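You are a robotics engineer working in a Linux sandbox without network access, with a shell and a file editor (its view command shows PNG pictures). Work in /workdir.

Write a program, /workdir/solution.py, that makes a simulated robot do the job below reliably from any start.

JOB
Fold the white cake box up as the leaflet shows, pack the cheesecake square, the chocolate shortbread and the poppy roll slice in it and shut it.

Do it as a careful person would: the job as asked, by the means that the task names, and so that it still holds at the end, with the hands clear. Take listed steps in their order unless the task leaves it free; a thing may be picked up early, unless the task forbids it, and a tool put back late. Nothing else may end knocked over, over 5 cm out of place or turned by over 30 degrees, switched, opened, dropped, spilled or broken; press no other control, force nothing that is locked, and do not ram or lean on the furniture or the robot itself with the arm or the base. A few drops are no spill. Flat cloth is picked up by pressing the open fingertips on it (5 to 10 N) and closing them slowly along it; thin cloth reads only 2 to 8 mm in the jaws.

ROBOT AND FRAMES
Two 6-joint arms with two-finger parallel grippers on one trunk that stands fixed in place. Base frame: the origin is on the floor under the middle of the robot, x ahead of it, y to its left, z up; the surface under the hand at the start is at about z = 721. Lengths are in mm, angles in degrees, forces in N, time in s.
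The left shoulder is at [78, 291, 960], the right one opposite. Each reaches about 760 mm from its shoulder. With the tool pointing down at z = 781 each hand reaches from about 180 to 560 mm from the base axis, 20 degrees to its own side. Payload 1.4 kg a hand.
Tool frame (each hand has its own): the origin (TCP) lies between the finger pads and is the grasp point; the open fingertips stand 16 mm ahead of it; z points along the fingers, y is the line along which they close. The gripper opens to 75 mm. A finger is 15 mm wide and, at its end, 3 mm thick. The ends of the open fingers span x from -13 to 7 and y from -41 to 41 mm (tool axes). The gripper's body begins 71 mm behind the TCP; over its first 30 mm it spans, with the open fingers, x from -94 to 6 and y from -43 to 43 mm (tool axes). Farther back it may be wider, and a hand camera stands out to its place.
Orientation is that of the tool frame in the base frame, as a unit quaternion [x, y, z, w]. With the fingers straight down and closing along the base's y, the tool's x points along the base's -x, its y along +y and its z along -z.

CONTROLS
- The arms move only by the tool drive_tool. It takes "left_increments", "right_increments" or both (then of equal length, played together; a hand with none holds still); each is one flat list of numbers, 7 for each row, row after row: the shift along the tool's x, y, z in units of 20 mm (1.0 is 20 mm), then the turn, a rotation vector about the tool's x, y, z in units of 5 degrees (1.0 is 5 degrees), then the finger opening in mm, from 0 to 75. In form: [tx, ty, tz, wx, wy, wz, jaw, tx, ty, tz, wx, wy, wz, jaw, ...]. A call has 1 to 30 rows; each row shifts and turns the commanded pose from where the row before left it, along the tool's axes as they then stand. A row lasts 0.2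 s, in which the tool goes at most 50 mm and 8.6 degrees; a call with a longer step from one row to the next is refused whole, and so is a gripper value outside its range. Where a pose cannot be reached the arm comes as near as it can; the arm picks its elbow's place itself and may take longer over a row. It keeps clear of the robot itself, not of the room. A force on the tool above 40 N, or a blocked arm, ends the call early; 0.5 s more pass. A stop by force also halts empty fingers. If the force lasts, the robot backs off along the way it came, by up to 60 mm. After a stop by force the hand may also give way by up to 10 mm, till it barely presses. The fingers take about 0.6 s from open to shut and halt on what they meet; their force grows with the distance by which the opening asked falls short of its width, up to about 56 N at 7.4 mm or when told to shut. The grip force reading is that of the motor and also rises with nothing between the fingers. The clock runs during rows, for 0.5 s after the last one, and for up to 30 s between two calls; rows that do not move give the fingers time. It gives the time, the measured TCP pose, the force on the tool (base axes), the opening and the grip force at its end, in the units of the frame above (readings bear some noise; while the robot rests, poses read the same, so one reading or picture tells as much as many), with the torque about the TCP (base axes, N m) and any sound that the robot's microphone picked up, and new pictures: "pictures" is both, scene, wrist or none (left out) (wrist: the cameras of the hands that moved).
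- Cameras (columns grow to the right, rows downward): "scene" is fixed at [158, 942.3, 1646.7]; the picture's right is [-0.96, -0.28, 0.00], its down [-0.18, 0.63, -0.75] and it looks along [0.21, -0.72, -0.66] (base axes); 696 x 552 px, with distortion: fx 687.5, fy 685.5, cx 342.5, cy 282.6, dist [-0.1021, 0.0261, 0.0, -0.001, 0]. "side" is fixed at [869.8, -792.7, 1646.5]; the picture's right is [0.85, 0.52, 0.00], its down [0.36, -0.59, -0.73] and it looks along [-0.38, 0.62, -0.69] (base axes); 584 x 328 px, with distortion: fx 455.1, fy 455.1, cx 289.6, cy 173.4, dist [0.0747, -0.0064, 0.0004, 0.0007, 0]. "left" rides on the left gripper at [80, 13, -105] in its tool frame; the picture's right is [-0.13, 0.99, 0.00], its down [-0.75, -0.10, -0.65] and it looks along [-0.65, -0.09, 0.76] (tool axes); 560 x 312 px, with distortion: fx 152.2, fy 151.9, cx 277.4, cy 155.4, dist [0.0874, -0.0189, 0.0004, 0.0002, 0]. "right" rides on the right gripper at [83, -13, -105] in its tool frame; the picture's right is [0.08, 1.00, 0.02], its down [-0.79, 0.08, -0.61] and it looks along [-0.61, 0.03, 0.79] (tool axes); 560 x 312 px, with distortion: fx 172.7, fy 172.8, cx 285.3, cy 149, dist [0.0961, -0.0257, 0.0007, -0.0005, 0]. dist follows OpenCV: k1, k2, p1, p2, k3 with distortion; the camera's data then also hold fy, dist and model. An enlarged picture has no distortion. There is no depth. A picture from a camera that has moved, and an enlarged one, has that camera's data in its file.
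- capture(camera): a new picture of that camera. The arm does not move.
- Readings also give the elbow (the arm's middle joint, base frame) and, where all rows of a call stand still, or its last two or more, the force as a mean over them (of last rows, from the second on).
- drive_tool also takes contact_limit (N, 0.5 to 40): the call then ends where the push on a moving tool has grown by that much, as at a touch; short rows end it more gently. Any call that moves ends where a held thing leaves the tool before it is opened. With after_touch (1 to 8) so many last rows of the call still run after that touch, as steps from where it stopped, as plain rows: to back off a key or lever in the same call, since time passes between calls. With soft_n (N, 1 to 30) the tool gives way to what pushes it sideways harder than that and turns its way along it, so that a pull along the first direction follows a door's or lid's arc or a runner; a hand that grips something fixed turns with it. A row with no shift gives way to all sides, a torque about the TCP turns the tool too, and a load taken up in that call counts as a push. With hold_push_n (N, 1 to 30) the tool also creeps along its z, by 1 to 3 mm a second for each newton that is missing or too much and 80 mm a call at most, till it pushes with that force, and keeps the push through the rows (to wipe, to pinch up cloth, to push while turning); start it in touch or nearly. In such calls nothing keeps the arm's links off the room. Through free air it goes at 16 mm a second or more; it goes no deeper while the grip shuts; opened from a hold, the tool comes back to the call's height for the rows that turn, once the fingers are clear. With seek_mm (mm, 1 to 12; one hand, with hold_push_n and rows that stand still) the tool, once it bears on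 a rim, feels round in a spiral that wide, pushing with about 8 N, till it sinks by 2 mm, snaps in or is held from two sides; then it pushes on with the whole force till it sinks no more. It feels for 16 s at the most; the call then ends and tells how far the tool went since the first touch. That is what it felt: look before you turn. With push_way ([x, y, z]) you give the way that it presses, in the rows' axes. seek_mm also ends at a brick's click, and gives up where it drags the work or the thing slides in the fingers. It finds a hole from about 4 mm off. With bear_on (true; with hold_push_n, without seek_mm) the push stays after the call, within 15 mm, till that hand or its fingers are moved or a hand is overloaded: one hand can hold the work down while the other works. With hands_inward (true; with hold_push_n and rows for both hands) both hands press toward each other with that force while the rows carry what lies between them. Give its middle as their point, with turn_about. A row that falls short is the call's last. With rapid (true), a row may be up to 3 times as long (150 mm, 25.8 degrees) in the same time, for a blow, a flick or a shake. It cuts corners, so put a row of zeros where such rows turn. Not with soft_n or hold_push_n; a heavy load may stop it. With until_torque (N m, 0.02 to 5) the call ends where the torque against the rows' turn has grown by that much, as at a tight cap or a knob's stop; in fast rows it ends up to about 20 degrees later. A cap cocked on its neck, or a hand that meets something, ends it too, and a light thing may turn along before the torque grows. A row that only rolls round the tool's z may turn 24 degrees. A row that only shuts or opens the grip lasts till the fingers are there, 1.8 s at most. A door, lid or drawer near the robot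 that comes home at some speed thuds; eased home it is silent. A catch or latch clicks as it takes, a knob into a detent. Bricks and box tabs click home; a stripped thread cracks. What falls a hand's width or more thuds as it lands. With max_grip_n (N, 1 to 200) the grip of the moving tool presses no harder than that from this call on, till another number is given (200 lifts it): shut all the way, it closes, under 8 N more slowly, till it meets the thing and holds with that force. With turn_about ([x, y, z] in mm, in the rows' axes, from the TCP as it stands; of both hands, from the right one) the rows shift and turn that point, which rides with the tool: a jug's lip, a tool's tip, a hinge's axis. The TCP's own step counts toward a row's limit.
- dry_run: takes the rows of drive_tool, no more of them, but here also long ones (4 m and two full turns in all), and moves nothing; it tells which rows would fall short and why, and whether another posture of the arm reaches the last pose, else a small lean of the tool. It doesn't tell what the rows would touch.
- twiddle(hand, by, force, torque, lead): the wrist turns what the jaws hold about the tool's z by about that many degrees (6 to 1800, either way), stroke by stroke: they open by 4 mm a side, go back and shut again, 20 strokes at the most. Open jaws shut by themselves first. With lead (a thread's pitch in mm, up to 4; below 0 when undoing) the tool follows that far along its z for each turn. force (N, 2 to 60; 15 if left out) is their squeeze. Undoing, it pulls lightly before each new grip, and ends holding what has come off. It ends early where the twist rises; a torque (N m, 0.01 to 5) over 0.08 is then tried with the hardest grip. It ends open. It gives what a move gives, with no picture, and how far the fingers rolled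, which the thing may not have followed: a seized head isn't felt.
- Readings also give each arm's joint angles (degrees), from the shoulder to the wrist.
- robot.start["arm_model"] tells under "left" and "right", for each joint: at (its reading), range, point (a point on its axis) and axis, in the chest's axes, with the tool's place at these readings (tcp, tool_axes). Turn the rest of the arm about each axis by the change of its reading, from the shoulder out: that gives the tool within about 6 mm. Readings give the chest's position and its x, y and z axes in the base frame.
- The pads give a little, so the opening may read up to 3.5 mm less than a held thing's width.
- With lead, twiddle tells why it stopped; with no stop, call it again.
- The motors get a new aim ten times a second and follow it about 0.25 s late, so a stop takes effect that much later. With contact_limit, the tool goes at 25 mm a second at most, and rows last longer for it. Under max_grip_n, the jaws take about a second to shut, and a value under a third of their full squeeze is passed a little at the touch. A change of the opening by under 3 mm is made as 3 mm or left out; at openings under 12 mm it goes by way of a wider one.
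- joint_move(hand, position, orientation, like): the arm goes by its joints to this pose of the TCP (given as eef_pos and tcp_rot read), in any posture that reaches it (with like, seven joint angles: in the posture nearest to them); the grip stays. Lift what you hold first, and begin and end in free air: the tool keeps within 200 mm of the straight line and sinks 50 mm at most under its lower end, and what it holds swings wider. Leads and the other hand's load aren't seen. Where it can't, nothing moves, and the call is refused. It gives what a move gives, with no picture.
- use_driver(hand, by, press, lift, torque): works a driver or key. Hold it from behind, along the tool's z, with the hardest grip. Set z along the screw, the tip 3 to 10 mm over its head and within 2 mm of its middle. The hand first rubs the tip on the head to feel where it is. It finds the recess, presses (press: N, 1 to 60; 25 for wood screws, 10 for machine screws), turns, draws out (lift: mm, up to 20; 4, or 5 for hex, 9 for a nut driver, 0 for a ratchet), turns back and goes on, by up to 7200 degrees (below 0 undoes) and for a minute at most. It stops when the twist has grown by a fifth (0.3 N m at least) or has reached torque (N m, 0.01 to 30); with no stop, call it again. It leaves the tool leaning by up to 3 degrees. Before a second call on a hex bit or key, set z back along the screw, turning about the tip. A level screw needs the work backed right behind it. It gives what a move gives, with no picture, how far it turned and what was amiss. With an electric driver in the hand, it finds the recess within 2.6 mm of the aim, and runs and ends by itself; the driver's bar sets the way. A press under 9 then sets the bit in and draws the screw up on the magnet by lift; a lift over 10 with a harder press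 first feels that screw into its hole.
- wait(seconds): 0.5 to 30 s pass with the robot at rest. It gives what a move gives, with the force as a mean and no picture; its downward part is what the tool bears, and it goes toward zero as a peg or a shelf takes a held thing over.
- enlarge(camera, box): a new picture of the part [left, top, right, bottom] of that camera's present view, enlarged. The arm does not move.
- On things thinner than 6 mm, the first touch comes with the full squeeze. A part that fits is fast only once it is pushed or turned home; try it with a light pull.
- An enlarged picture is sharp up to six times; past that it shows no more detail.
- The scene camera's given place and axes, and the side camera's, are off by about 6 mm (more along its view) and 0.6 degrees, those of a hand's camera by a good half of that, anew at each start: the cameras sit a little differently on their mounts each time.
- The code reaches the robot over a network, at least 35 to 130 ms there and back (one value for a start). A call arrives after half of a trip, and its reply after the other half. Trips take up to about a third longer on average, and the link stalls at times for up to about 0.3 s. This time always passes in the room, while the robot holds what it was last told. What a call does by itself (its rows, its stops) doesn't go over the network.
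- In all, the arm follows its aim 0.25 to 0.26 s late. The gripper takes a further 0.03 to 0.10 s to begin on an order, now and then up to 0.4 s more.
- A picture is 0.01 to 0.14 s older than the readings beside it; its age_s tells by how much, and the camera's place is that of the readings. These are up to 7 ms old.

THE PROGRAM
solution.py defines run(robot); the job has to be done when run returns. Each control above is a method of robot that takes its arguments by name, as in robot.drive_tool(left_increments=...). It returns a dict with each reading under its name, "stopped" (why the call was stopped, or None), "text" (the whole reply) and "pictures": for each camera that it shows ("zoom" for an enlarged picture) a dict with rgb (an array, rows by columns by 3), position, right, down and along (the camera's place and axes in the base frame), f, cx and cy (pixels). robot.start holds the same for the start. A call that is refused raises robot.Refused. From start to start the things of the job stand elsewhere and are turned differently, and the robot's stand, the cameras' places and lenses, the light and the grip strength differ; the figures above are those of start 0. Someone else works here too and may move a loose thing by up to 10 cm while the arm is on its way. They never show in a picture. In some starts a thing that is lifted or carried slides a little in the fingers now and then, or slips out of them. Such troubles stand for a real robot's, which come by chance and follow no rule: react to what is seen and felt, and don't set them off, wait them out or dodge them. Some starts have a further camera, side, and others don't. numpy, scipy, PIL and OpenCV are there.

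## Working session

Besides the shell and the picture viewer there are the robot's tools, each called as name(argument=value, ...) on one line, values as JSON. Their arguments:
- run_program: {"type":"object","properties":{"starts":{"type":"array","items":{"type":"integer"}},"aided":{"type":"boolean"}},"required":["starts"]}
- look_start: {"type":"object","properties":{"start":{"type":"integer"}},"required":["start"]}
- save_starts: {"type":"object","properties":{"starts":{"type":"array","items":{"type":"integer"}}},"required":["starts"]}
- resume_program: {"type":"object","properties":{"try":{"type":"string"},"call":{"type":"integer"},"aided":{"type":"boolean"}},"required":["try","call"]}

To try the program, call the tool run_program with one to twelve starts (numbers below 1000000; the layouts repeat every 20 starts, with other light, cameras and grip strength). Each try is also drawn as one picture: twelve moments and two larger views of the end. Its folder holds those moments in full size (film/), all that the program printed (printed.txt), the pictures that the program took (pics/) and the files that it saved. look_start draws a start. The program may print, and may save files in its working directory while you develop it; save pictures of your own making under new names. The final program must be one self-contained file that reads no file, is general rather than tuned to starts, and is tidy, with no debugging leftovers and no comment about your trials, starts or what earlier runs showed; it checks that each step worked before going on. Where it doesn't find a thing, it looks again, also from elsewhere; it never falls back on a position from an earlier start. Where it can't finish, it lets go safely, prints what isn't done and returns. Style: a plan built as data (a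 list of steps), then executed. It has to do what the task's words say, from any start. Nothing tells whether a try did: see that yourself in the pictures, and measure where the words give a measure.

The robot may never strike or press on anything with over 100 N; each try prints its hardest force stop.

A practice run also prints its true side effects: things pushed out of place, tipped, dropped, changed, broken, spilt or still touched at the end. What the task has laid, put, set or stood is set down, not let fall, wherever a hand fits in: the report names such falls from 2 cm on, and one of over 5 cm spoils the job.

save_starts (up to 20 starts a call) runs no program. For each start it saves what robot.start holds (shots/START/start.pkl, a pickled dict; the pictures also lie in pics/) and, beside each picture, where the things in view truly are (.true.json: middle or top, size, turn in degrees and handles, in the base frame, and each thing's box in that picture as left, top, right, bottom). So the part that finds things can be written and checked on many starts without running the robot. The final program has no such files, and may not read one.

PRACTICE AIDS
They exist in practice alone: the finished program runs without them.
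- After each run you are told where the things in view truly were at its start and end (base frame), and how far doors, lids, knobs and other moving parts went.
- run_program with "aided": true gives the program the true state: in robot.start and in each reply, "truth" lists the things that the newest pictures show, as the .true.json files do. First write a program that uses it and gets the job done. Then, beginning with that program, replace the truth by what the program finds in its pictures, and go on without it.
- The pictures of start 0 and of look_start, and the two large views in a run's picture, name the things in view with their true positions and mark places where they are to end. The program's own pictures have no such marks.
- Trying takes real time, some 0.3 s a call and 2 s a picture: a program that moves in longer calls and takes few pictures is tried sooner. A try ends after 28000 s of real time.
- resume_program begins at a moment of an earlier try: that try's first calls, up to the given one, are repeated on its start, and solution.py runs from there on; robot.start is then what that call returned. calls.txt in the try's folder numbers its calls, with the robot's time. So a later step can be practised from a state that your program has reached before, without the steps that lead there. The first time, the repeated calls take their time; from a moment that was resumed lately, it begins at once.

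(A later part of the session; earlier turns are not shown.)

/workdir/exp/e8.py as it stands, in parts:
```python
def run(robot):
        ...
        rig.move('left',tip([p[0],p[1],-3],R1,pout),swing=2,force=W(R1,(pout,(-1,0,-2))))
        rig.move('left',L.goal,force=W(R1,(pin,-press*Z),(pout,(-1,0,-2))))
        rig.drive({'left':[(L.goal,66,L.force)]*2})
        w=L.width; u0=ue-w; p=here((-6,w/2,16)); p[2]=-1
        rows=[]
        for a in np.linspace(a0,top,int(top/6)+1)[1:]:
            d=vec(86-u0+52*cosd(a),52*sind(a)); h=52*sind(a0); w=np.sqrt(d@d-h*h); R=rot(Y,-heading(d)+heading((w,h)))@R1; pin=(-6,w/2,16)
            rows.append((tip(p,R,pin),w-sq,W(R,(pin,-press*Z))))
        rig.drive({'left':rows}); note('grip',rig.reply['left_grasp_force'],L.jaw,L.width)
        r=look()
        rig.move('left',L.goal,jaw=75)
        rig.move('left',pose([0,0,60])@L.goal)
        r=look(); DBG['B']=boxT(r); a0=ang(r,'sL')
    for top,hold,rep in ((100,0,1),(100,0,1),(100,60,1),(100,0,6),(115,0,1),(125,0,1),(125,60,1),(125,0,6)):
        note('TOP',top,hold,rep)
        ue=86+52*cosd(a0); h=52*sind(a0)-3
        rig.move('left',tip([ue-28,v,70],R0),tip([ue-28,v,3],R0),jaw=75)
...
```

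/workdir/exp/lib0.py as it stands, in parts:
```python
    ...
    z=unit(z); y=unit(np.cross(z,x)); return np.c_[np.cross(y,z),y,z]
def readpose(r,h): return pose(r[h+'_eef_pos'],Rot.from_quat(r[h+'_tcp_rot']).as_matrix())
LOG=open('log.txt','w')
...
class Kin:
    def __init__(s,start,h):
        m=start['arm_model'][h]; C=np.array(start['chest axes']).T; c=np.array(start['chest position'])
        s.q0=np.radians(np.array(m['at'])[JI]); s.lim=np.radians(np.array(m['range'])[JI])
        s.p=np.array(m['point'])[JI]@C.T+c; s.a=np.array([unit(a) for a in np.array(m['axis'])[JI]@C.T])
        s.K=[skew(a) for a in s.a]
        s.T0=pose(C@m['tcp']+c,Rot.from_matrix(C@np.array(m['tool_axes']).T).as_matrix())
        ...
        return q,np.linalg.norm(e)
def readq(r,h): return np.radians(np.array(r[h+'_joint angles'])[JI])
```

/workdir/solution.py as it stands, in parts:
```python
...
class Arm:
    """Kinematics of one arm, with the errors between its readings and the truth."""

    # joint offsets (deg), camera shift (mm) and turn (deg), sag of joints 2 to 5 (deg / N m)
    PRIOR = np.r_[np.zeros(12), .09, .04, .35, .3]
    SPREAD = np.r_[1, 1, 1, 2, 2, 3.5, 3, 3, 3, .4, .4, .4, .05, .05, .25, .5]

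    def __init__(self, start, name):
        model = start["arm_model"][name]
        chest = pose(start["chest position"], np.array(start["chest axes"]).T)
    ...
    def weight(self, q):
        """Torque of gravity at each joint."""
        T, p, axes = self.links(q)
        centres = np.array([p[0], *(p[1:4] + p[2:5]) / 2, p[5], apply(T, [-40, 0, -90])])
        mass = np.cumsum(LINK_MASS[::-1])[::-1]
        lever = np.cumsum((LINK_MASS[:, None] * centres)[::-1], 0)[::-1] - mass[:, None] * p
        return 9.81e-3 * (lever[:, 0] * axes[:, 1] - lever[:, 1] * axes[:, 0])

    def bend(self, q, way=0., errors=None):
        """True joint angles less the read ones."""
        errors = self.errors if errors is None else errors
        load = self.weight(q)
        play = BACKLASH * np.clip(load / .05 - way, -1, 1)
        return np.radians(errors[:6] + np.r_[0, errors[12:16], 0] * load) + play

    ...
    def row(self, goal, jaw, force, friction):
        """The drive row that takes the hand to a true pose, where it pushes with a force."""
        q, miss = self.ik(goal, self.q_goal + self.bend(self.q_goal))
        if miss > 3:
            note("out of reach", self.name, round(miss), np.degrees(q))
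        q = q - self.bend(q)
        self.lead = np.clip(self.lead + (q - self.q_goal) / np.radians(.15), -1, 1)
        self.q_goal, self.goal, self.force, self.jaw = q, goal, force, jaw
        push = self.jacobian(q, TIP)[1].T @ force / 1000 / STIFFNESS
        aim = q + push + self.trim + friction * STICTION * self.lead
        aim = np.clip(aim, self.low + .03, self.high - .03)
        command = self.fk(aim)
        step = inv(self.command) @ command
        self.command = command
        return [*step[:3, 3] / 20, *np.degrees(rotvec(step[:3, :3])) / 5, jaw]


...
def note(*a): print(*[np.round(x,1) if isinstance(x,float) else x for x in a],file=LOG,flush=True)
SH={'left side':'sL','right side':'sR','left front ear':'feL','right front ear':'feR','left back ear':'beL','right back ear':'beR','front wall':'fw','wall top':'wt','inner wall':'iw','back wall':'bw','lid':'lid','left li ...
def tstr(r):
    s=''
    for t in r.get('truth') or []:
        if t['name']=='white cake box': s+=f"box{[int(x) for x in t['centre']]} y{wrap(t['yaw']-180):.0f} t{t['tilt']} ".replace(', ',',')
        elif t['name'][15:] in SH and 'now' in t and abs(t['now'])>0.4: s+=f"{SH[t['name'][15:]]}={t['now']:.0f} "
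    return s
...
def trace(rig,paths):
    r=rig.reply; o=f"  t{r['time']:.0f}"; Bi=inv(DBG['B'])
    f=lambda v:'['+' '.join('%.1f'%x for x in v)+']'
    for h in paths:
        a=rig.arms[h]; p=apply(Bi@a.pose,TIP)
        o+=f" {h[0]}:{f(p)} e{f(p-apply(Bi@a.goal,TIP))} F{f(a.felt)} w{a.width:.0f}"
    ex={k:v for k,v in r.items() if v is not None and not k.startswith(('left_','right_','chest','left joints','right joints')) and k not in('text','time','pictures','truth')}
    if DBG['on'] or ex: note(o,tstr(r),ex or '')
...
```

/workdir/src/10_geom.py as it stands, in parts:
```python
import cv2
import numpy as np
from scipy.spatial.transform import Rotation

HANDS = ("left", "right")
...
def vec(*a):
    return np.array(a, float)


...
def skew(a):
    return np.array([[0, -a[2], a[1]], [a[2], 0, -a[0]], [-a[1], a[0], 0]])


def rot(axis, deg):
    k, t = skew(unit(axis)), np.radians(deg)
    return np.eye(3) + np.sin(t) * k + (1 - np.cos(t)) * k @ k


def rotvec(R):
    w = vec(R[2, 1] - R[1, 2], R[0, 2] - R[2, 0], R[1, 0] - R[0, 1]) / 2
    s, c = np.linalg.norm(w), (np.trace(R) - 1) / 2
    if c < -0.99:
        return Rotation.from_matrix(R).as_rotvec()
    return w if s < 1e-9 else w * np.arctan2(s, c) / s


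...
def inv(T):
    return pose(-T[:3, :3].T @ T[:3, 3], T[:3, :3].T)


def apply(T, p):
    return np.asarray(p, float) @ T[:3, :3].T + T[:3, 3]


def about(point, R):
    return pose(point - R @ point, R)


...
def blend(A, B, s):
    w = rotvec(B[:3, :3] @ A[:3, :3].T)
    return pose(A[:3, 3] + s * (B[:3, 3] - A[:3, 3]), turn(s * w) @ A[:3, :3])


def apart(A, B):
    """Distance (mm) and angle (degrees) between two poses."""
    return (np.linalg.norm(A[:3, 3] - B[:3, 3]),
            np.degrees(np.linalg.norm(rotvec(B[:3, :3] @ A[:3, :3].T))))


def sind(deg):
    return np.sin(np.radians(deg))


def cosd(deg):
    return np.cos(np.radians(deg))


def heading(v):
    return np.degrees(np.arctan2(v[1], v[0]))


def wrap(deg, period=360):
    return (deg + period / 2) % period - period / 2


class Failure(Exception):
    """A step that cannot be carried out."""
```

```bash
cd /workdir && mkdir -p old && cp src/20_arm.py old/20_arm_v1.py && python3 - <<'E'
s=open('src/10_geom.py').read()
s=s.replace("import cv2\nimport numpy as np\n","from collections import namedtuple\nfrom itertools import product\n\nimport cv2\nimport numpy as np\nfrom scipy.spatial import cKDTree\n")
s=s.replace('''def rotvec(R):''','''def spin(axis, angles):
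    """Rotation matrices about one unit axis for an array of angles in radians."""
    k, t = skew(axis), np.asarray(angles)[..., None, None]
    return np.eye(3) + np.sin(t) * k + (1 - np.cos(t)) * (k @ k)


def rotvec(R):''')
open('src/10_geom.py','w').write(s)
E
cat > src/20_arm.py <<'E'
# ---------------------------------------------------------------- arms

TIP = vec(0, 0, 16)                                 # middle of the shut fingertips
JOINTS = [0, 1, 3, 4, 5, 6]                         # the readings hold one dummy joint
SQUARE = np.radians([0, 0, 90, 0, 90, 0])           # upper arm upright, the rest level
STIFFNESS = vec(80, 80, 80, 10, 10, 10)             # N m / rad
STICTION = np.radians([.29, .66, .48, .46, .53, .44])
BACKLASH = np.radians(.18)
LINK_MASS = vec(0, 1.3, .9, .46, .35, .6)
FREE = np.zeros(6)                                  # no push

# Balls (x, y, z, radius) that fill the gripper with its camera, and one finger.
HAND_BALLS = np.array([(x, y, -80, 19) for x in (-5, -42, -79) for y in (-33, 0, 33)] + [
    (-44, 0, -110, 36), (-44, 0, -140, 34), (-44, 0, -170, 38),
    (25, 0, -92, 16), (55, 0, -104, 18), (90, 0, -118, 28)], float)
FINGER_BALLS = np.array([(0, 1, 9, 7), (-3, 2, -2, 9), (-18, 2, -8, 8), (-4, 4, -20, 10),
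                         (-32, 4, -25, 10), (-8, 8, -48, 14), (-38, 8, -48, 14),
                         (-66, 8, -54, 14)], float)

Way = namedtuple("Way", "pose jaw push")


def downward(azimuth, pitch=0.):
    """Fingers down, tool x toward an azimuth, the tips swung that way by a pitch."""
    return rot(Z, azimuth) @ rot(X, 180) @ rot(Y, pitch)


def placed(point, R, at=TIP):
    """The tool pose that has a point of the tool at a point in space."""
    return pose(np.asarray(point, float) - R @ np.asarray(at, float), R)


def wrench(T, *pushes):
    """Force and moment about the fingertips of (tool point, force) pairs."""
    return sum(np.r_[f, np.cross(T[:3, :3] @ (np.asarray(p) - TIP), f)] for p, f in pushes)


class Arm:
    """Kinematics of one arm, with the errors between its readings and the truth."""

    # joint offsets (deg), camera shift (mm) and turn (deg), sag of joints 2 to 5 (deg / N m)
    PRIOR = np.r_[np.zeros(12), .09, .04, .35, .3]
    SPREAD = np.r_[1, 1, 1, 2, 2, 3.5, 3, 3, 3, .4, .4, .4, .05, .05, .25, .5]

    def __init__(self, start, name):
        model = start["arm_model"][name]
        self.name = name
        self.side = 1 if name == "left" else -1
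        self.low, self.high = np.radians(np.array(model["range"])[JOINTS]).T
        self.q = np.radians(np.array(model["at"])[JOINTS])
        T, p = pose(start["chest position"]), []
        for i, angle in zip(JOINTS, np.degrees(SQUARE - self.q)):
            p.append(apply(T, model["point"][i]))
            T = T @ about(np.array(model["point"][i]), rot(model["axis"][i], angle))
        wrist = vec(p[4][0], p[5][1], p[5][2])
        self.foot = vec(p[0][0], p[0][1], p[1][2])
        self.bones = np.diff([self.foot, p[1], p[2], p[3], wrist, apply(T, model["tcp"])], axis=0)
        self.bones[:, 1] = 0
        self.errors = self.PRIOR.copy()
        self.way = np.zeros(6)
        self.read(start)
        self.jaw = min(self.width, 75.)
        self.restart(self.reading)

    def restart(self, command):
        """Take a pose as the one that the motors are aiming at."""
        self.command = command
        self.q_goal = self.ik(command)[0]
        self.trim, self.lead = np.zeros((2, 6))
        self.push = FREE

    def read(self, reply):
        self.reading = pose(reply[self.name + "_eef_pos"],
                            Rotation.from_quat(reply[self.name + "_tcp_rot"]).as_matrix())
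        q = np.radians(np.array(reply[self.name + "_joint angles"])[JOINTS])
        T, J = self.jacobian(q)
        q = q + np.linalg.pinv(J[:3]) @ (self.reading[:3, 3] - T[:3, 3])
        self.way = np.clip(self.way + (q - self.q) / BACKLASH, -1, 1)
        self.q = q
        self.width = reply[self.name + "_width"]
        self.grip = reply[self.name + "_grasp_force"]

    def links(self, q):
        """Tool pose, and a point and the axis of each joint; q may be a stack."""
        d = np.moveaxis(q - SQUARE, -1, 0)
        axes = (-self.side * Z, Y, Y, Y, self.side * Z, -self.side * X)
        bones = (*self.bones[:4], np.zeros(3), self.bones[4])
        R, p = np.eye(3), np.broadcast_to(self.foot, q.shape[:-1] + (3,))
        points, lines = [], []
        for axis, bone, angle in zip(axes, bones, d):
            R = R @ spin(axis, angle)
            points.append(p)
            lines.append(R @ axis)
            p = p + R @ bone
        T = np.zeros(q.shape[:-1] + (4, 4))
        T[..., :3, :3], T[..., :3, 3], T[..., 3, 3] = R @ spin(Y, np.pi / 2), p, 1
        return T, np.stack(points, -2), np.stack(lines, -2)

    def fk(self, q):
        return self.links(q)[0]

    def ik(self, T):
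        """Joint angles for a pose or a stack of them, and the degrees left to a limit."""
        T = np.asarray(T)
        R = T[..., :3, :3] @ spin(Y, -np.pi / 2)
        w = T[..., :3, 3] - R @ self.bones[4] - self.foot
        swing = np.arctan2(w[..., 1], w[..., 0])
        M = spin(Z, -swing) @ R
        dip = (np.arctan2(-M[..., 2, 0], M[..., 0, 0]) + np.pi / 2) % (2 * np.pi) - np.pi / 2
        shoulder, upper, fore, neck = self.bones[:4, 0] - 1j * self.bones[:4, 2]
        span = np.hypot(w[..., 0], w[..., 1]) - 1j * w[..., 2] - shoulder - neck * np.exp(1j * dip)
        cosine = (abs(span) ** 2 - abs(upper) ** 2 - abs(fore) ** 2) / abs(2 * upper * fore)
        elbow = np.arccos(np.clip(cosine, -1, .99)) - np.angle(fore / upper)
        lift = np.angle(span / (upper + fore * np.exp(1j * elbow)))
        q = SQUARE + np.stack([-self.side * swing, lift, elbow, dip - lift - elbow,
                               self.side * np.arcsin(np.clip(M[..., 1, 0], -1, 1)),
                               self.side * np.arctan2(M[..., 1, 2], M[..., 1, 1])], -1)
        spare = np.degrees(np.minimum(q - self.low, self.high - q)).min(-1)
        return q, np.minimum(spare, (abs(upper) + abs(fore) - abs(span)) / 2.5)

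    def spare(self, poses):
        return self.ik(poses)[1].min()

    def jacobian(self, q, at=np.zeros(3)):
        T, points, axes = self.links(q)
        return T, np.r_[np.cross(axes, apply(T, at) - points).T, axes.T]

    def weight(self, q):
        """Torque of gravity at each joint."""
        T, p, axes = self.links(q)
        centres = np.array([p[0], *(p[1:4] + p[2:5]) / 2, *apply(T, [[-44, 0, -131], [-40, 0, -90]])])
        mass = np.cumsum(LINK_MASS[::-1])[::-1]
        lever = np.cumsum((LINK_MASS[:, None] * centres)[::-1], 0)[::-1] - mass[:, None] * p
        return 9.81e-3 * (lever[:, 0] * axes[:, 1] - lever[:, 1] * axes[:, 0])

    def bend(self, q, way=0., errors=None, push=FREE):
        """True joint angles less the read ones."""
        errors = self.errors if errors is None else errors
        load = self.weight(q)
        sag = np.r_[0, errors[12:16], 0] * load
        if push.any():
            torque = self.jacobian(q, TIP)[1].T @ push / 1000
            load, sag = load - torque, sag - vec(.07, .07, .07, .35, .35, .35) * torque
        return np.radians(errors[:6] + sag) + BACKLASH * np.clip(load / .05 - way, -1, 1)

    @property
    def pose(self):
        """Where the tool truly is."""
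        return self.fk(self.q + self.bend(self.q, self.way, push=self.push))

    @property
    def goal(self):
        """Where the tool was last sent."""
        return self.fk(self.q_goal + self.bend(self.q_goal, push=self.push))

    def balls(self, q, jaw):
        """Centres and radii of balls that fill fingers, hand and arm; q may be a stack."""
        T, p, axes = self.links(q)
        finger = FINGER_BALLS + [0, jaw / 2, 0, 0]
        hand = np.r_[finger, finger * [1, -1, 1, 1], HAND_BALLS]
        centres = hand[:, :3] @ np.swapaxes(T[..., :3, :3], -1, -2) + T[..., None, :3, 3]
        shoulder, elbow, neck, wrist = (p[..., i:i + 1, :] for i in (1, 2, 3, 4))
        crook = elbow + .24 * np.cross(neck - elbow, axes[..., 2:3, :])
        s = np.linspace(0, 1, 6)[:, None]
        return (np.concatenate([centres, wrist + 48 * self.side * axes[..., 4:5, :],
                                crook + s * (neck - crook), elbow + s[:4] * (shoulder - elbow)], -2),
                np.r_[hand[:, 3], 38, [40] * 6, [45] * 4])

    def rows(self, way):
        """The commanded pose that takes the hand to a true pose, where it gives a push."""
        q, spare = self.ik(way.pose)
        if spare < 0:
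            note("out of reach", self.name, float(spare), np.degrees(q))
        q = np.clip(q, self.low, self.high)
        q = q - self.bend(q - self.bend(q), push=way.push)
        self.lead = np.clip(self.lead + (q - self.q_goal) / np.radians(.15), -1, 1)
        self.q_goal, self.push, self.jaw = q, way.push, float(np.clip(way.jaw, 0, 75))
        give = self.jacobian(q, TIP)[1].T @ way.push / 1000 / STIFFNESS
        aim = np.clip(q + give + self.trim + .85 * STICTION * self.lead,
                      self.low + [.03, .03, .33, .03, .03, .03], self.high - .03)
        return self.fk(aim)


E
cat > src/30_box.py <<'E'
# ---------------------------------------------------------------- the box

Panel = namedtuple("Panel", "parent hinge axis outline")
CARD = 1.6                                          # thickness
WALL = 52.                                          # height of the walls
ENDS = {1: "far", -1: "near"}


def cut_blank():
    """The blank in its own frame: x across, y toward the front wall, z out of the base."""
    def both(*half):
        return [*half, *((-x, y) for x, y in half[::-1])]

    parts = {
        "base": (None, (0, 0), X, both((86, -89.6), (86, 89.6))),
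        "front wall": ("base", (0, 89.6), X, both((86.8, 89.6), (86.8, 141.7))),
        "wall top": ("front wall", (0, 141.7), X, both((83.7, 141.7), (83.7, 146.4))),
        "inner wall": ("wall top", (0, 146.4), X, both(
            (83.6, 146.4), (80.8, 196.6), (66, 196.6), (64, 198.6), (31.5, 198.6), (29.5, 196.6))),
        "back wall": ("base", (0, -89.6), -X, both((86, -141.6), (86, -89.6))),
        "lid": ("back wall", (0, -141.6), -X, both((82.7, -313.6), (82.7, -141.6))),
        "flap": ("lid", (0, -313.6), -X, both((66.7, -358.6), (78.5, -313.6)))}
    for g, end in ENDS.items():
        def mirrored(*points):
            return [(g * x, y) for x, y in points][::g]

        parts[end + " side"] = ("base", (86 * g, 0), -g * Y, mirrored(
            (86, -87.1), (138, -87.1), (138, 87.2), (86, 87.2)))
        parts[end + " front ear"] = (end + " side", (112 * g, 87.2), X, mirrored(
            (88, 87.2), (136.5, 87.2), (136.5, 127), (126.7, 146.6), (88, 146.6)))
        parts[end + " back ear"] = (end + " side", (112 * g, -87.1), -X, mirrored(
            (88, -144), (126.7, -144), (136.5, -124.4), (136.5, -87.1), (88, -87.1)))
        parts[end + " wing"] = ("lid", (82.6 * g, -228), -g * Y, mirrored(
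            (82.6, -309), (127.5, -292), (127.5, -196), (119, -178), (110, -164.5),
            (100.5, -154.5), (91.5, -148.5), (82.6, -146.8)))
    return {name: Panel(parent, vec(*hinge, 0), axis, np.array([(*p, 0) for p in outline], float))
            for name, (parent, hinge, axis, outline) in parts.items()}


def fill(outline, step):
    """Points spread over a flat outline and along its rim."""
    shape = np.float32(outline[:, :2])
    low, high = shape.min(0), shape.max(0)
    grid = product(*(np.arange(a + step / 2, b, step) for a, b in zip(low, high)))
    inner = [(x, y, 0) for x, y in grid if cv2.pointPolygonTest(shape, (float(x), float(y)), False) > 0]
    rim = [np.linspace(a, b, int(np.linalg.norm(b - a) / step) + 1, endpoint=False)
           for a, b in zip(outline, np.roll(outline, -1, 0))]
    return np.vstack(rim + inner)


PANELS = cut_blank()
SPECKS = {name: fill(panel.outline, 12) for name, panel in PANELS.items()}


class Box:
    """Where the box is and how far each crease is folded (degrees)."""

    def __init__(self, T, folds=None):
        self.T = T
        self.folds = dict.fromkeys(PANELS, 0.) if folds is None else dict(folds)

    def folded(self, folds):
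        return Box(self.T, {**self.folds, **folds})

    def moved(self, T):
        return Box(T, self.folds)

    def frame(self, name):
        """What takes a panel from the flat blank to its place in the room."""
        panel = PANELS[name]
        if panel.parent is None:
            return self.T
        return self.frame(panel.parent) @ about(panel.hinge, rot(panel.axis, self.folds[name]))

    def at(self, name, x, y, z=0.):
        return apply(self.frame(name), [x, y, z])

    def cloud(self):
        return np.vstack([apply(self.frame(name), SPECKS[name]) for name in PANELS])


E
cat > off.py <<'E'
import glob,pickle,sys
def note(*a): pass
exec(''.join(open(f).read() for f in sorted(glob.glob('/workdir/src/*.py'))))
np.set_printoptions(precision=1,suppress=True,linewidth=200)
def start(n): return pickle.load(open(f'/workdir/shots/{n}/start.pkl','rb'))
E
cat > t.py <<'E'
from off import *
S=start(12); A={h:Arm(S,h) for h in HANDS}
for a in A.values(): print(apart(a.fk(a.q),a.reading),np.degrees(a.ik(a.reading)[0]-a.q))
for yaw in (-25,0,15):
  print('yaw',yaw,' cols y=',list(range(200,-101,-50)))
  for x in (420,380,340,300,260):
    o=''
    for g in (1,-1):
      for y in range(200,-101,-50):
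        B=pose([x,y,720],rot(Z,yaw)); best=[]
        for h,az,p,v in product(HANDS,(90,-90),(10,20,28),(-65,0,65)):
            R=downward(az,p); P=[B@placed([g*110,v,0],R),B@placed([g*110,v,70],R),B@placed([g*90,v,20],rot(Y,-g*40)@R),B@placed([g*75,v,10],rot(Y,-g*38)@R)]
            best.append((A[h].spare(P),h[0]+'+-'[az<0]))
        o+='%4.0f%s'%max(best)
      o+='  |'
    print(x,o)
E
python3 t.py
```

```text
(np.float64(9.242569367158713e-05), np.float64(0.13965345756390246)) [ 0.  -0.1  0.1 -0.1  0.  -0.1]
(np.float64(9.12549331857547e-05), np.float64(0.1485891150975952)) [-0.  -0.1  0.2 -0.2 -0.  -0. ]
yaw -25  cols y= [200, 150, 100, 50, 0, -50, -100]
420   22l+  12l+   5l-  -3l-  -5r-   4r-  12r-  |  20l+  13l+   9l-   6l-   1l-   5r-   9r-  |
380   33l-  26l-  19l-  12l-   8r-  18r-  25r-  |  26l+  19l-  18l-  16l-  12l-  15r-  18r-  |
340   38l-  36l+  32l-  25l-  21r-  27r-  32r-  |  26l-  26l-  26l-  21l-  20r-  24r-  26r-  |
300   37l-  36l+  37l-  36l-  31l-  33r-  37r-  |  27l-  26l+  24l-  25l-  29r-  32r-  34r-  |
260   35l-  36l+  36l+  35l+  32r-  37r-  41r-  |  29l+  27l+  26l+  29r-  36r-  40r-  42r-  |
yaw 0  cols y= [200, 150, 100, 50, 0, -50, -100]
420   25l-  24l-  26l-  20l-  13r+  20r+  26r+  |  20l-  21l-  22l-  13l-   1r+  13r+  22r+  |
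380   36l-  34l-  26l-  19l-  12r+  19r+  26r+  |  26l-  26l-  24l-  10l-  -3r+  10r+  24r+  |
340   35l+  35l+  30l+  22l+  10r+  22r-  30r-  |  25l-  22l+  18l+  13l+   7r-  13r-  18r-  |
300   36l+  35l+  36l+  30l+  22r-  30r-  36r-  |  27l+  26l+  25l+  20l+  15r-  20r-  25r-  |
260   37l+  37l+  34l+  35l+  28r-  35r-  34r-  |  29l+  30l+  31l+  27l+  21r-  27r-  31r-  |
yaw 15  cols y= [200, 150, 100, 50, 0, -50, -100]
420   28l-  20l-  13l-   5l-  -0r+   5r+  11r+  |  25l-  12l-   6l+   7r+  11r+  12r+  16r+  |
380   32l+  29l+  23l+  14l+  15r+  21r+  25r+  |  19l+  17l+  15l+  14r+  17r+  20r+  21r+  |
340   34l+  35l+  31l+  25l+  24r+  31r+  36r+  |  26l+  25l+  22l+  19l+  20r+  25r+  25r+  |
300   37l+  35l+  36l+  31l+  25l+  30r-  35r-  |  29l+  32l+  29l+  26l+  22l+  20r+  23r-  |
260   36l+  38l+  39l+  36l+  30l+  35r-  35r-  |  32l+  33l+  37l+  34l+  30l+  24l+  25r-  |
```

```bash
cd /workdir && sed -i 's/def rows(self, way)/def aim(self, way)/' src/20_arm.py && cat > src/40_rig.py <<'E'
# ---------------------------------------------------------------- moving

ARM_GAP = 12.                                       # least room between the two arms
SHELF = vec(-200, -390, 820), vec(135, 390, 895)    # the plate that the arms stand on


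def gap(a, b):
    """Least distance between two sets of balls."""
    (p, r), (q, s) = a, b
    p, q = p.reshape(-1, 3), q.reshape(-1, 3)
    return (cdist(p, q) - np.resize(r, len(p))[:, None] - np.resize(s, len(q))).min()


def raised(T, height):
    return pose(height * Z) @ T


def backed(T, distance):
    return T @ pose(-distance * Z)


class Rig:
    """Moves the two arms by true poses."""

    def __init__(self, robot):
        self.robot = robot
        self.reply = robot.start
        self.arms = {h: Arm(robot.start, h) for h in HANDS}
        self.table = 0.
        self.clutter = cKDTree(np.zeros((1, 3)))

    def other(self, hand):
        return HANDS[hand == "left"]

    def take(self, reply):
        self.reply = reply
        for arm in self.arms.values():
            arm.read(reply)

    def wait(self, seconds):
        self.take(self.robot.wait(seconds=seconds))

    def play(self, paths, **options):
        """Drive {hand: [Way, ...]}, about one entry a row. Tells if all of it was played."""
        rows = {h: [] for h in paths}
        for i in range(max(map(len, paths.values()))):
            aims = {h: self.arms[h].aim(p[min(i, len(p) - 1)]) for h, p in paths.items()}
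            n = 1 + int(max(max(apart(self.arms[h].command, T) / vec(45, 8)) for h, T in aims.items()))
            for h, T in aims.items():
                arm = self.arms[h]
                stops = [blend(arm.command, T, k / n) for k in range(n + 1)]
                for A, B in zip(stops, stops[1:]):
                    step = inv(A) @ B
                    rows[h].append([*step[:3, 3] / 20, *np.degrees(rotvec(step[:3, :3])) / 5, arm.jaw])
                arm.command = T
        for i in range(0, max(map(len, rows.values())), 30):
            self.take(self.robot.drive_tool(**options, **{
                h + "_increments": [float(x) for r in rows[h][i:i + 30] for x in r] for h in rows}))
            trace(self, paths)
        return True

    def line(self, hand, *goals, jaw=None, push=FREE, step=20., swing=5., after=None):
        """Rows along straight lines through the goals; the push changes gradually."""
        arm = self.arms[hand]
        at, opening, now = after or Way(arm.goal, arm.jaw, arm.push)
        poses, rows = [], []
        for goal in goals:
            n = 1 + int(max(apart(at, goal) / vec(step, swing)))
            poses += [blend(at, goal, (k + 1) / n) for k in range(n)]
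            at = goal
        while poses or np.linalg.norm(push - now) > 1e-6:
            now = push + (now - push) * max(0, 1 - 3 / (np.linalg.norm((push - now)[:3]) + 1e-9))
            rows.append(Way(poses.pop(0) if poses else at, opening if jaw is None else jaw, now))
        return rows

    def move(self, hand, *goals, **how):
        return self.play({hand: self.line(hand, *goals, **how)})

    def jaws(self, hand, opening, **options):
        arm = self.arms[hand]
        rows = 2 + int(abs(opening - arm.width) / 25)
        return self.play({hand: [Way(arm.goal, opening, arm.push)] * rows}, **options)

    def settle(self, hand, tolerance=1.5, tries=2):
        """Take out what friction has left of the way to the goal."""
        arm = self.arms[hand]
        for _ in range(tries):
            if np.linalg.norm(apply(arm.pose, TIP) - apply(arm.goal, TIP)) < tolerance:
                break
            e = arm.q_goal + arm.bend(arm.q_goal) - arm.q - arm.bend(arm.q, arm.way)
            matters = np.abs(e) * np.linalg.norm(arm.jacobian(arm.q, TIP)[1][:3], axis=0) > .6
            arm.trim = arm.trim + np.where(matters, e, 0)
            arm.lead = np.where(matters & (e * arm.lead < 0), .6 * np.sign(e), arm.lead)
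            self.play({hand: [Way(arm.goal, arm.jaw, arm.push)]})
        arm.trim = np.zeros(6)

    def sweep(self, hand, poses, jaw):
        """The balls of an arm at each of some poses."""
        arm = self.arms[hand]
        return arm.balls(arm.ik(poses)[0], jaw)

    def body(self, hand):
        arm = self.arms[hand]
        return arm.balls(np.array([arm.q, arm.ik(arm.command)[0]]), arm.width)

    def shelf_gap(self, balls):
        p, r = balls
        return (np.linalg.norm(p - np.clip(p, *SHELF), axis=-1) - r).min()

    def room_gap(self, balls):
        p, r = balls
        return (np.minimum(self.clutter.query(p, distance_upper_bound=120)[0], p[..., 2] - self.table) - r).min()

    def route(self, hand, goal):
        """Joint angles along a free way to a pose, or None."""
        arm, beside = self.arms[hand], self.body(self.other(hand))

        def room(q):
            balls = arm.balls(q, max(arm.width, arm.jaw))
            return vec(gap(balls, beside), self.shelf_gap(balls), self.room_gap(balls))

        def through(poses):
            knots, spare = arm.ik([here, *poses, goal])
            if poses and spare[1:-1].min() < 6:
                return None
            q = np.vstack([np.linspace(a, b, 2 + int(np.abs((b - a) / np.radians([2, 2, 2, 3, 3, 4])).max()))[1:]
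                           for a, b in zip(knots, knots[1:])])
            return q if (room(q) >= needed).all() else None

        here = arm.goal
        needed = np.minimum(room(arm.ik([here, goal])[0]) - 2, vec(ARM_GAP + 15, 15, 22))
        random = np.random.default_rng(0)
        tries = [[]] + [[raised(T, max(0, top - T[2, 3])) for T in (here, goal)]
                        for top in max(here[2, 3], goal[2, 3]) + vec(0, 30, 60, 100, 150)]
        for k in range(240):
            shift = random.normal(size=3) * (20 + k / 3) + vec(0, arm.side * k / 3, 40)
            via = pose(shift) @ blend(here, goal, random.uniform())
            tries.append([[via], [raised(here, 50), via, raised(goal, 50)],
                          [pose(shift) @ here, pose(shift) @ goal]][k % 3])
        return next((q for q in map(through, tries) if q is not None), None)

    def travel(self, hand, goal, jaw=None):
        """Go through free air; the other arm makes room where it has to."""
        arm = self.arms[hand]
        if gap(self.sweep(hand, [goal], 75), self.body(self.other(hand))) < ARM_GAP - 5:
            self.park(self.other(hand))
        q = self.route(hand, goal)
        if q is None and not self.arms[self.other(hand)].push.any():
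            self.park(self.other(hand))
            q = self.route(hand, goal)
        if q is None:
            raise Failure(f"the {hand} hand has no free way")
        ways = [Way(T, arm.jaw, FREE) for T in arm.fk(q[1::2])]
        return self.play({hand: ways + [Way(goal, arm.jaw if jaw is None else jaw, FREE)] * 2})

    def park(self, hand):
        arm = self.arms[hand]
        for x, y, z in ((200, 40, 190), (180, 0, 230), (160, 90, 200)):
            goal = placed(vec(*arm.foot[:2], self.table) + [x, arm.side * y, z], downward(180, -10))
            q = self.route(hand, goal)
            if q is not None:
                return self.play({hand: [Way(T, arm.jaw, FREE) for T in (*arm.fk(q[1::2]), goal)]})
        raise Failure(f"the {hand} hand cannot get out of the way")


E
sed -i 's/^from scipy.spatial import cKDTree/from scipy.spatial import cKDTree\nfrom scipy.spatial.distance import cdist/' src/10_geom.py
cat > src/60_fold.py <<'E'
# ---------------------------------------------------------------- folding

HEEL = -6.                                          # tool x of the fingertip's blunt corner
CREASE_TIME = 10.                                   # seconds for a held fold to take its set

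Option = namedtuple("Option", "hand poses jaw detail")


def rest_after(angle):
    """The angle to which a crease springs back."""
    return max(0., .62 * (angle - 13))


def width_of(name):
    """Distance from a panel's crease to its free edge."""
    panel = PANELS[name]
    return ((panel.outline - panel.hinge) @ np.cross(Z, panel.axis)).max()


class Folder:
    """The moves that fold the box."""

    def __init__(self, rig, eyes):
        self.rig, self.eyes = rig, eyes

    @property
    def box(self):
        return self.eyes.box

    def ranked(self, options, enough=25.):
        """The options that the arms can reach as (merit, option, balls), the best first."""
        found = []
        for i, option in enumerate(options):
            spare = self.rig.arms[option.hand].spare(option.poses)
            if spare > 5:
                balls = self.rig.sweep(option.hand, option.poses, option.jaw)
                merit = min(spare, self.rig.shelf_gap(balls), enough) - 1e-4 * i
                found.append((merit, option, balls))
        return sorted((f for f in found if f[0] > 5), key=lambda f: -f[0])

    def choose(self, options):
        found = self.ranked(options)
        if not found:
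            raise Failure("it is out of reach")
        note("choose", found[0][0], found[0][1].hand, found[0][1].detail)
        return found[0][1]

    def choose_pair(self, firsts, seconds):
        """An option of each list, such that the two arms keep clear of each other."""
        best, most = None, 5
        seconds = self.ranked(seconds)
        for merit, first, balls in self.ranked(firsts)[:25]:
            for worth, second, others in seconds:
                if min(merit, worth) <= most:
                    break
                if second.hand != first.hand:
                    score = min(merit, worth, 5 + (gap(balls, others) - ARM_GAP) / 2)
                    if score > most:
                        best, most = (first, second), score
        if best is None:
            raise Failure("there is no room for both hands")
        note("pair", most, [(o.hand, o.detail) for o in best])
        return best

    def holds(self, spots):
        """Ways to press the open fingertips on one of some flat spots of the box."""
        cloud = self.box.cloud()
        standing = cKDTree(np.r_[cloud[cloud[:, 2] > self.rig.table + 8], np.zeros((1, 3))])
        for spot, hand, pitch, azimuth in product(spots, HANDS, (-15, 0, -30, -45, 15), range(0, 360, 20)):
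            T = self.box.T @ placed([*spot, CARD / 2], downward(azimuth, pitch), (HEEL * np.sign(pitch), 0, 16))
            poses = [T, raised(T, 75)]
            if self.rig.arms[hand].spare(poses) > 10:
                p, r = self.rig.sweep(hand, poses, 50)
                if (standing.query(p)[0] - r).min() > 8:
                    yield Option(hand, poses, 50, (spot, azimuth, pitch))

    def hold(self, option, force):
        hand, (T, above), jaw, _ = option
        self.rig.travel(hand, above, jaw)
        self.rig.move(hand, raised(T, 12), raised(T, 4), raised(T, -2))
        self.rig.move(hand, T, push=wrench(T, (TIP, -force * Z)))

    def let_go(self, hand):
        T = self.rig.arms[hand].goal
        self.rig.move(hand, T)
        self.rig.move(hand, raised(T, 8), raised(T, 75))

    def edge_options(self, name, places, tilts):
        """Ways to set the jaws across a crease that lies on the table."""
        panel = PANELS[name]
        out = np.cross(Z, panel.axis)
        for pitch, along, hand, way in product((20, 14, 27, 9), places, HANDS, (1, -1)):
            H = self.box.T @ pose(panel.hinge + along * panel.axis, rot(Z, heading(out)))
            R = downward(90 * way, pitch)
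            poses = [H @ placed(p, rot(-Y, tilt) @ R) for p, tilt in tilts]
            yield Option(hand, poses, 75, (along, way, pitch))

    def edge_frame(self, name, option):
        """The crease's frame (x outward, z up), the tool's turn in it, and the outer finger."""
        panel, (along, way, pitch) = PANELS[name], option.detail
        H = self.box.T @ pose(panel.hinge + along * panel.axis, rot(Z, heading(np.cross(Z, panel.axis))))
        return H, downward(90 * way, pitch), way

    def prise(self, name, length, fold, places):
        """Lift a lying panel: one fingertip pins the card down, the other pad rolls the edge up."""
        rig = self.rig
        roll = 24 if fold < 1.5 and name != "wall top" else 40
        option = self.choose(self.edge_options(
            name, places, (((25, 0, 0), -5), ((25, 0, 70), -5), ((10, 0, 25), roll))))
        hand, arm = option.hand, rig.arms[option.hand]
        H, R, way = self.edge_frame(name, option)
        reach, height = length * cosd(fold), length * sind(fold)

        def finger(width):
            return vec(HEEL, way * width / 2, 16)

        def stance(point, tilt, at):
            return H @ placed(point, rot(-Y, tilt) @ R, at)

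        outer, inner, inward = finger(73), finger(-73), -H[:3, 0]
        rig.travel(hand, stance([reach + 9, 0, 65], -5, outer), 73)
        rig.move(hand, stance([reach + 9, 0, 12], -5, outer))
        rig.move(hand, stance([reach + 9, 0, -2], -5, outer), step=5)
        T = stance([reach - 3, 0, -2], -5, outer)
        rig.move(hand, T, step=3, push=wrench(T, (outer, 2.5 * inward - Z)))
        T = stance(apply(inv(H) @ arm.pose, outer) * [1, 1, 0] - 2 * Z, -1.2, outer)
        rig.move(hand, T, swing=2, push=wrench(T, (outer, inward - 2 * Z)))
        rig.move(hand, T, push=wrench(T, (outer, inward - 2 * Z), (inner, -PRESS * Z)))
        rig.jaws(hand, 67)
        pin = apply(inv(H) @ arm.pose, finger(-arm.width)) * [1, 1, 0]
        behind, ways = arm.width - reach, []
        for angle in np.arange(fold + 4, 100, 4):
            edge = vec(behind + length * cosd(angle), length * sind(angle))
            width = np.sqrt(edge @ edge - height ** 2)
            tilt = heading(edge) - heading((width, height))
            if tilt <= roll:
                T = stance(pin, tilt - 1.2, finger(-width))
                ways.append(Way(T, min(67, width - 2), wrench(T, (finger(-width), -PRESS * Z))))
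        if SPLIT:
            for i in range(0, len(ways), 3): rig.play({hand: ways[i:i+3]})
        else: rig.play({hand: ways})
        rig.wait(2)
        T = stance(pin, 5, finger(-75))
        rig.play({hand: ways[::-2] + rig.line(hand, T, jaw=75, after=ways[0])})
        rig.move(hand, raised(T, 8), raised(T, 65))

    def stand(self, name, target):
        """Gather a half-raised wall into the jaws and crease it well past upright."""
        rig, fold = self.rig, self.box.folds[name]
        option = self.choose(self.edge_options(
            name, (0, 50, -50), (((30, 0, 4), 0), ((25, 0, 80), 0), ((0, 0, 6), target - 90))))
        hand, arm = option.hand, rig.arms[option.hand]
        H, R, way = self.edge_frame(name, option)
        heel = vec(HEEL, 0, 16)

        def astride(width, height):
            return H @ placed([width / 2 - width / 7, 0, height], R, heel)

        wide = min(75, WALL * cosd(fold) + 30)
        rig.travel(hand, astride(wide, 75), wide)
        rig.move(hand, astride(wide, 15), astride(wide, 4))
        rig.play({hand: [Way(astride(w, 4), w, FREE) for w in (*np.linspace(wide, 0, 12), 0, 0)]})
        T = H @ about(np.zeros(3), rot(-Y, target - 90)) @ inv(H) @ astride(
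            0, max(3, apply(inv(H) @ arm.pose, heel)[2]))
        rig.move(hand, T, swing=4, push=wrench(T, (TIP, -3 * Z)))
        rig.wait(CREASE_TIME)
        rig.move(hand, astride(0, 5))
        rig.play({hand: [Way(astride(w, 6), w, FREE) for w in (15, 30, 45)]})
        rig.move(hand, astride(45, 75))

    def pinches(self, box, name, grasps, angles):
        """Ways to hold a panel by its faces at each of some fold angles.

        A grasp is a point of the panel and the direction in which the fingers point there."""
        frames = [box.folded({name: angle}).frame(name) for angle in angles]
        for (i, (point, direction)), hand, flip in product(enumerate(grasps), HANDS, (1, -1)):
            z = vec(cosd(direction), sind(direction), 0)
            G = placed([*point, 0], np.c_[np.cross(flip * Z, z), flip * Z, z])
            for lead in (0, 20, 40):
                T = box.folded({name: angles[0] + lead}).frame(name) @ G
                first = placed(self.box.at(name, *point), T[:3, :3], (-6, 0, 16))
                poses = [backed(first, 55), first, T] + [F @ G for F, a in zip(frames, angles) if a > angles[0] + lead]
                yield Option(hand, poses, 50, (i, flip, lead))

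    def crease(self, option):
        """Pinch a free panel, turn it about its crease, let the fold set, and let go."""
        rig, (hand, (above, first, *arc), jaw, _) = self.rig, option
        rig.travel(hand, above, jaw)
        rig.move(hand, first, step=12)
        rig.play({hand: [Way(blend(first, arc[0], s), jaw * (1 - s), FREE) for s in (.2, .4, .6, .8, 1, 1, 1)]})
        rig.move(hand, *arc[1:], swing=7)
        rig.wait(CREASE_TIME)
        rig.move(hand, *arc[-2:-6:-1], swing=7)
        rig.jaws(hand, 30)
        rig.move(hand, backed(rig.arms[hand].goal, 55))

    def ear(self, g, end, spots):
        name, side = f"{ENDS[g]} {end} ear", ENDS[g] + " side"
        y = PANELS[name].hinge[1]
        grasps = [((116 * g, y + 42 * np.sign(y)), 90 + 90 * g + lean) for lean in (0, 12, -12)]
        angles = np.linspace(self.box.folds[name], 126, 13)
        options = [o for upright in (self.box.folds[side], 82, 90)
                   for o in self.pinches(self.box.folded({side: upright}), name, grasps, angles)]
        work, hold = self.choose_pair(options, self.holds(spots))
        self.hold(hold, 12)
        self.crease(work)
        self.let_go(hold.hand)


E
cat > exp/dbg.py <<'E'
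import pickle,time
np.set_printoptions(precision=1,suppress=True,linewidth=200,legacy='1.25')
LOG=open('log.txt','w')
def note(*a): print(*[np.round(x,1) if isinstance(x,float) else x for x in a],file=LOG,flush=True)
SH={'left side':'sF','right side':'sN','left front ear':'feF','right front ear':'feN','left back ear':'beF','right back ear':'beN','front wall':'fw','wall top':'wt','inner wall':'iw','back wall':'bw','lid':'lid','left lid wing':'wF','right lid wing':'wN','lid flap':'fl'}
def myname(n): return n.replace('left','far').replace('right','near').replace('lid ','')
LAST={}
def tstr(r,full=False):
    s=''
    for t in r.get('truth') or []:
        if t['name']=='white cake box': k='box'; v=f"{[int(x) for x in t['centre']]}y{wrap(t['yaw']-180):.0f}t{t['tilt']}".replace(', ',',')
        elif t['name'][15:] in SH and 'now' in t: k=SH[t['name'][15:]]; v=f"={round(t['now'])}"
        else: continue
        if LAST.get(k,'=0')!=v or (full and v!='=0'): s+=k+v+' '
        LAST[k]=v
    return s
DBG={'B':np.eye(4),'on':True,'n':0,'rec':[]}
def trace(rig,paths):
    r=rig.reply; o=f"  #{DBG['n']}"; Bi=inv(DBG['B'])
    f=lambda v:'['+' '.join('%.0f'%x for x in v)+']'
    for h in paths:
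        a=rig.arms[h]; p=apply(Bi@a.pose,TIP)
        o+=f" {h[0]}{f(p)} e{f(p-apply(Bi@a.goal,TIP))} w{a.width:.1f}"+(f" g{a.grip:.0f}" if a.grip>1 else '')
        DBG['rec'].append((h,a.ik(a.command)[0],a.q,a.lead.copy(),a.weight(a.q),a.push,a.q_goal,a.width,p))
    ex={k:v for k,v in r.items() if v is not None and not k.startswith(('left_','right_','chest','left joints','right joints')) and k not in('text','time','pictures','truth')}
    if DBG['on'] or ex: note(o,tstr(r),ex or '')
class Counted:
    def __init__(s,robot): s.r=robot; s.start=robot.start; s.Refused=robot.Refused
    def __getattr__(s,k):
        def f(**a): DBG['n']+=1; return getattr(s.r,k)(**a)
        return f
def _proj(P,c):
    R=np.array([P['right'],P['down'],P['along']]); q=R@(c-P['position']); x=q[:2]/q[2]; r2=x@x
    return x*(1+P['dist'][0]*r2+P['dist'][1]*r2*r2)*P['f']+[P['cx'],P['cy']],P['f']/q[2]
CAM={}
def shot(robot,c,half,cam='scene'):
    if cam not in CAM: CAM[cam]=robot.capture(camera=cam)['pictures'][cam]
    x,k=_proj(CAM[cam],apply(DBG['B'],c)); k*=half; H,W=CAM[cam]['rgb'].shape[:2]
    return robot.enlarge(camera=cam,box=[max(0,int(x[0]-k*W/H)),max(0,int(x[1]-k)),min(W,int(x[0]+k*W/H)),min(H,int(x[1]+k))])
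def true_box(r,box):
    for t in r['truth']:
        if t['name']=='white cake box': box.T=pose(t['centre'],rot(Z,t['yaw']-180))
        elif t['name'][15:] in SH and 'now' in t: box.folds[myname(t['name'][15:])]=t['now']
    return box
E
cat > exp/phys.py <<'E'
class TrueEyes:
    def __init__(s,rig): s.rig=rig; s.box=Box(np.eye(4)); s.look()
    def look(s,c=(0,0,0),half=200):
        if not CAM:
            for cam in ('side','scene'): r=s.rig.robot.capture(camera=cam); CAM[cam]=r['pictures'][cam]; true_box(r,s.box)
        else: r=shot(s.rig.robot,c,half,'side'); true_box(r,s.box)
        DBG['B']=s.box.T; s.rig.table=721.; s.rig.clutter=cKDTree(s.box.cloud()); note('look #%d'%DBG['n'],tstr(r,True))
def setup(robot,resync=False):
    robot=Counted(robot); rig=Rig(robot)
    rig.arms['left'].errors[:6]=[-0.66,-1.11,0.04,0.25,-1.08,-1.19]; rig.arms['left'].errors[12:]=[.13,.02,.31,-.42]
    rig.arms['right'].errors[:6]=[-1.31,-0.17,0.3,1.54,-1.25,0.84]; rig.arms['right'].errors[12:]=[.11,-.1,.5,-.58]
    for h,a in rig.arms.items():
        a.errors[1:3]-=.18
        if resync:
            T=a.reading; rig.take(robot.joint_move(hand=h,position=[float(x) for x in T[:3,3]],orientation=[float(x) for x in Rotation.from_matrix(T[:3,:3]).as_quat()])); a.restart(T)
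    eyes=TrueEyes(rig)
    return robot,rig,eyes,Folder(rig,eyes)
def run(robot):
    try: body(*setup(robot,robot.start['time']>0))
    finally: pickle.dump(DBG['rec'],open('rec.pkl','wb'))
E
cat > exp/f1.py <<'E'
PRESS=16; SPLIT=True
def body(robot,rig,eyes,F):
    global CREASE_TIME
    for g,CREASE_TIME in ((1,4),(-1,12)):
        name=ENDS[g]+' side'
        for k in range(6):
            if F.box.folds[name]>28: break
            DBG['on']=k==0
            F.prise(name,52,F.box.folds[name],(0,60,-60)); eyes.look((100*g,0,0),120)
        DBG['on']=True
        F.stand(name,127); eyes.look((100*g,0,0),120)
    for g in (1,-1):
        F.ear(g,'front',[(0,-60),(0,-115),(0,-180)]); eyes.look((0,100,0),130)
    for k in range(2):
        F.prise('wall top',55,F.box.folds['wall top']+F.box.folds['inner wall'],(0,)); eyes.look((0,100,0),130)
E
cat > mk <<'E'
#!/bin/bash
cat src/10_geom.py src/20_arm.py src/30_box.py src/40_rig.py src/6*.py exp/dbg.py exp/phys.py exp/$1.py > solution.py; python3 -m py_compile solution.py
E
./mk f1
```

```text
(no output)
```

run_program(starts=[12], aided=true)

```text
start 12: the program crashed; ended at 205 s after 135 calls; force stops 0; side effects: none; picture: runs/021_start12/film.png
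truly, at the start (base frame, mm): white cake box middle [369.0, 17.0, 722.0], turned 175.0 degrees; cheesecake square middle [599.0, 23.0, 734.0], turned -178.0 degrees; white cake box inside top [369.0, 16.0, 723.0], turned 175.0 degrees; chocolate shortbread middle [590.0, 114.0, 732.0], turned -84.0 degrees; poppy roll slice middle [575.0, -102.0, 732.0], turned -52.0 degrees; white cake box front wall middle [379.0, 132.0, 722.0], turned to -0.0 degrees (shut 90.0, open 0.0); white cake box wall top middle [381.0, 161.0, 722.0], turned to -0.0 degrees (shut 90.0, open 0.0); white cake box lid middle [350.0, -210.0, 722.0], turned to 0.0 degrees (shut 90.0, open 0.0); white cake box inner wall middle [384.0, 188.0, 722.0], turned to -0.0 degrees (shut 90.0, open 0.0); white cake box back wall middle [359.0, -98.0, 722.0], turned to -0.0 degrees (shut 90.0, open 0.0); white cake box right front ear middle [268.0, 142.0, 722.0], turned to -0.0 degrees (shut 90.0, open 0.0); white cake box left lid wing middle [452.0, -222.0, 722.0], turned to 0.0 degrees (shut 90.0, open 0.0); white cake box right lid wing middle [247.0, -205.0, 722.0], turned to 0.0 degrees (shut 90.0, open 0.0); white cake box left front ear middle [490.0, 124.0, 722.0], turned to -0.0 degrees (shut 90.0, open 0.0); white cake box left back ear middle [471.0, -107.0, 722.0], turned to 0.0 degrees (shut 90.0, open 0.0); white cake box right back ear middle [248.0, -88.0, 722.0], turned to 0.0 degrees (shut 90.0, open 0.0)
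truly, at the end (base frame, mm): white cake box middle [382.0, 4.0, 722.0], turned 174.0 degrees; cheesecake square middle [599.0, 23.0, 734.0], turned -178.0 degrees; white cake box inside top [382.0, 3.0, 723.0], turned 174.0 degrees; chocolate shortbread middle [590.0, 114.0, 732.0], turned -84.0 degrees; poppy roll slice middle [575.0, -102.0, 732.0], turned -52.0 degrees; white cake box right front ear middle [289.0, 130.0, 738.0], turned to 0.0 degrees (shut 90.0, open 0.0); white cake box right side middle [277.0, 15.0, 738.0], turned to 39.7 degrees (shut 90.0, open 0.0); white cake box front wall middle [394.0, 119.0, 722.0], turned to 0.0 degrees (shut 90.0, open 0.0); white cake box wall top middle [397.0, 147.0, 722.0], turned to -0.0 degrees (shut 90.0, open 0.0); white cake box inner wall middle [400.0, 175.0, 722.0], turned to -0.0 degrees (shut 90.0, open 0.0); white cake box right back ear middle [265.0, -100.0, 738.0], turned to 0.4 degrees (shut 90.0, open 0.0); white cake box left front ear middle [488.0, 110.0, 746.0], turned to -0.0 degrees (shut 90.0, open 0.0); white cake box left side middle [476.0, -6.0, 746.0], turned to 71.6 degrees (shut 90.0, open 0.0); white cake box lid middle [359.0, -223.0, 722.0], turned to -0.0 degrees (shut 90.0, open 0.0); white cake box back wall middle [370.0, -111.0, 722.0], turned to -0.0 degrees (shut 90.0, open 0.0); white cake box left back ear middle [464.0, -120.0, 746.0], turned to 0.0 degrees (shut 90.0, open 0.0)
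truly, parts that move: white cake box front wall turns from 90 (shut) to 0 (open) degrees: -0 at the start, -0 to 0.1 on the way, 0 at the end; white cake box wall top turns from 90 (shut) to 0 (open) degrees: -0 at the start, -0 to -0 on the way, -0 at the end; white cake box lid turns from 90 (shut) to 0 (open) degrees: 0 at the start, -0.1 to 0 on the way, -0 at the end; white cake box inner wall turns from 90 (shut) to 0 (open) degrees: -0 at the start, -0 to -0 on the way, -0 at the end; white cake box back wall turns from 90 (shut) to 0 (open) degrees: -0 at the start, -0 to 0.3 on the way, -0 at the end; white cake box right front ear turns from 90 (shut) to 0 (open) degrees: -0 at the start, -0 to -0 on the way, 0 at the end; white cake box left lid wing turns from 90 (shut) to 0 (open) degrees: 0 at the start, 0 to 0.1 on the way, 0.1 at the end; white cake box right lid wing turns from 90 (shut) to 0 (open) degrees: 0 at the start, 0 to 0 on the way, 0 at the end
Traceback (most recent call last):
  File "solution.py", line 808, in run
    try: body(*setup(robot,robot.start['time']>0))
         ~~~~^^^^^^^^^^^^^^^^^^^^^^^^^^^^^^^^^^^^^
  File "solution.py", line 820, in body
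    F.stand(name,127); eyes.look((100*g,0,0),120)
    ~~~~~~~^^^^^^^^^^
  File "solution.py", line 686, in stand
    option = self.choose(self.edge_options(
  File "solution.py", line 580, in choose
    raise Failure("it is out of reach")
<run_path>.Failure: it is out of reach
```

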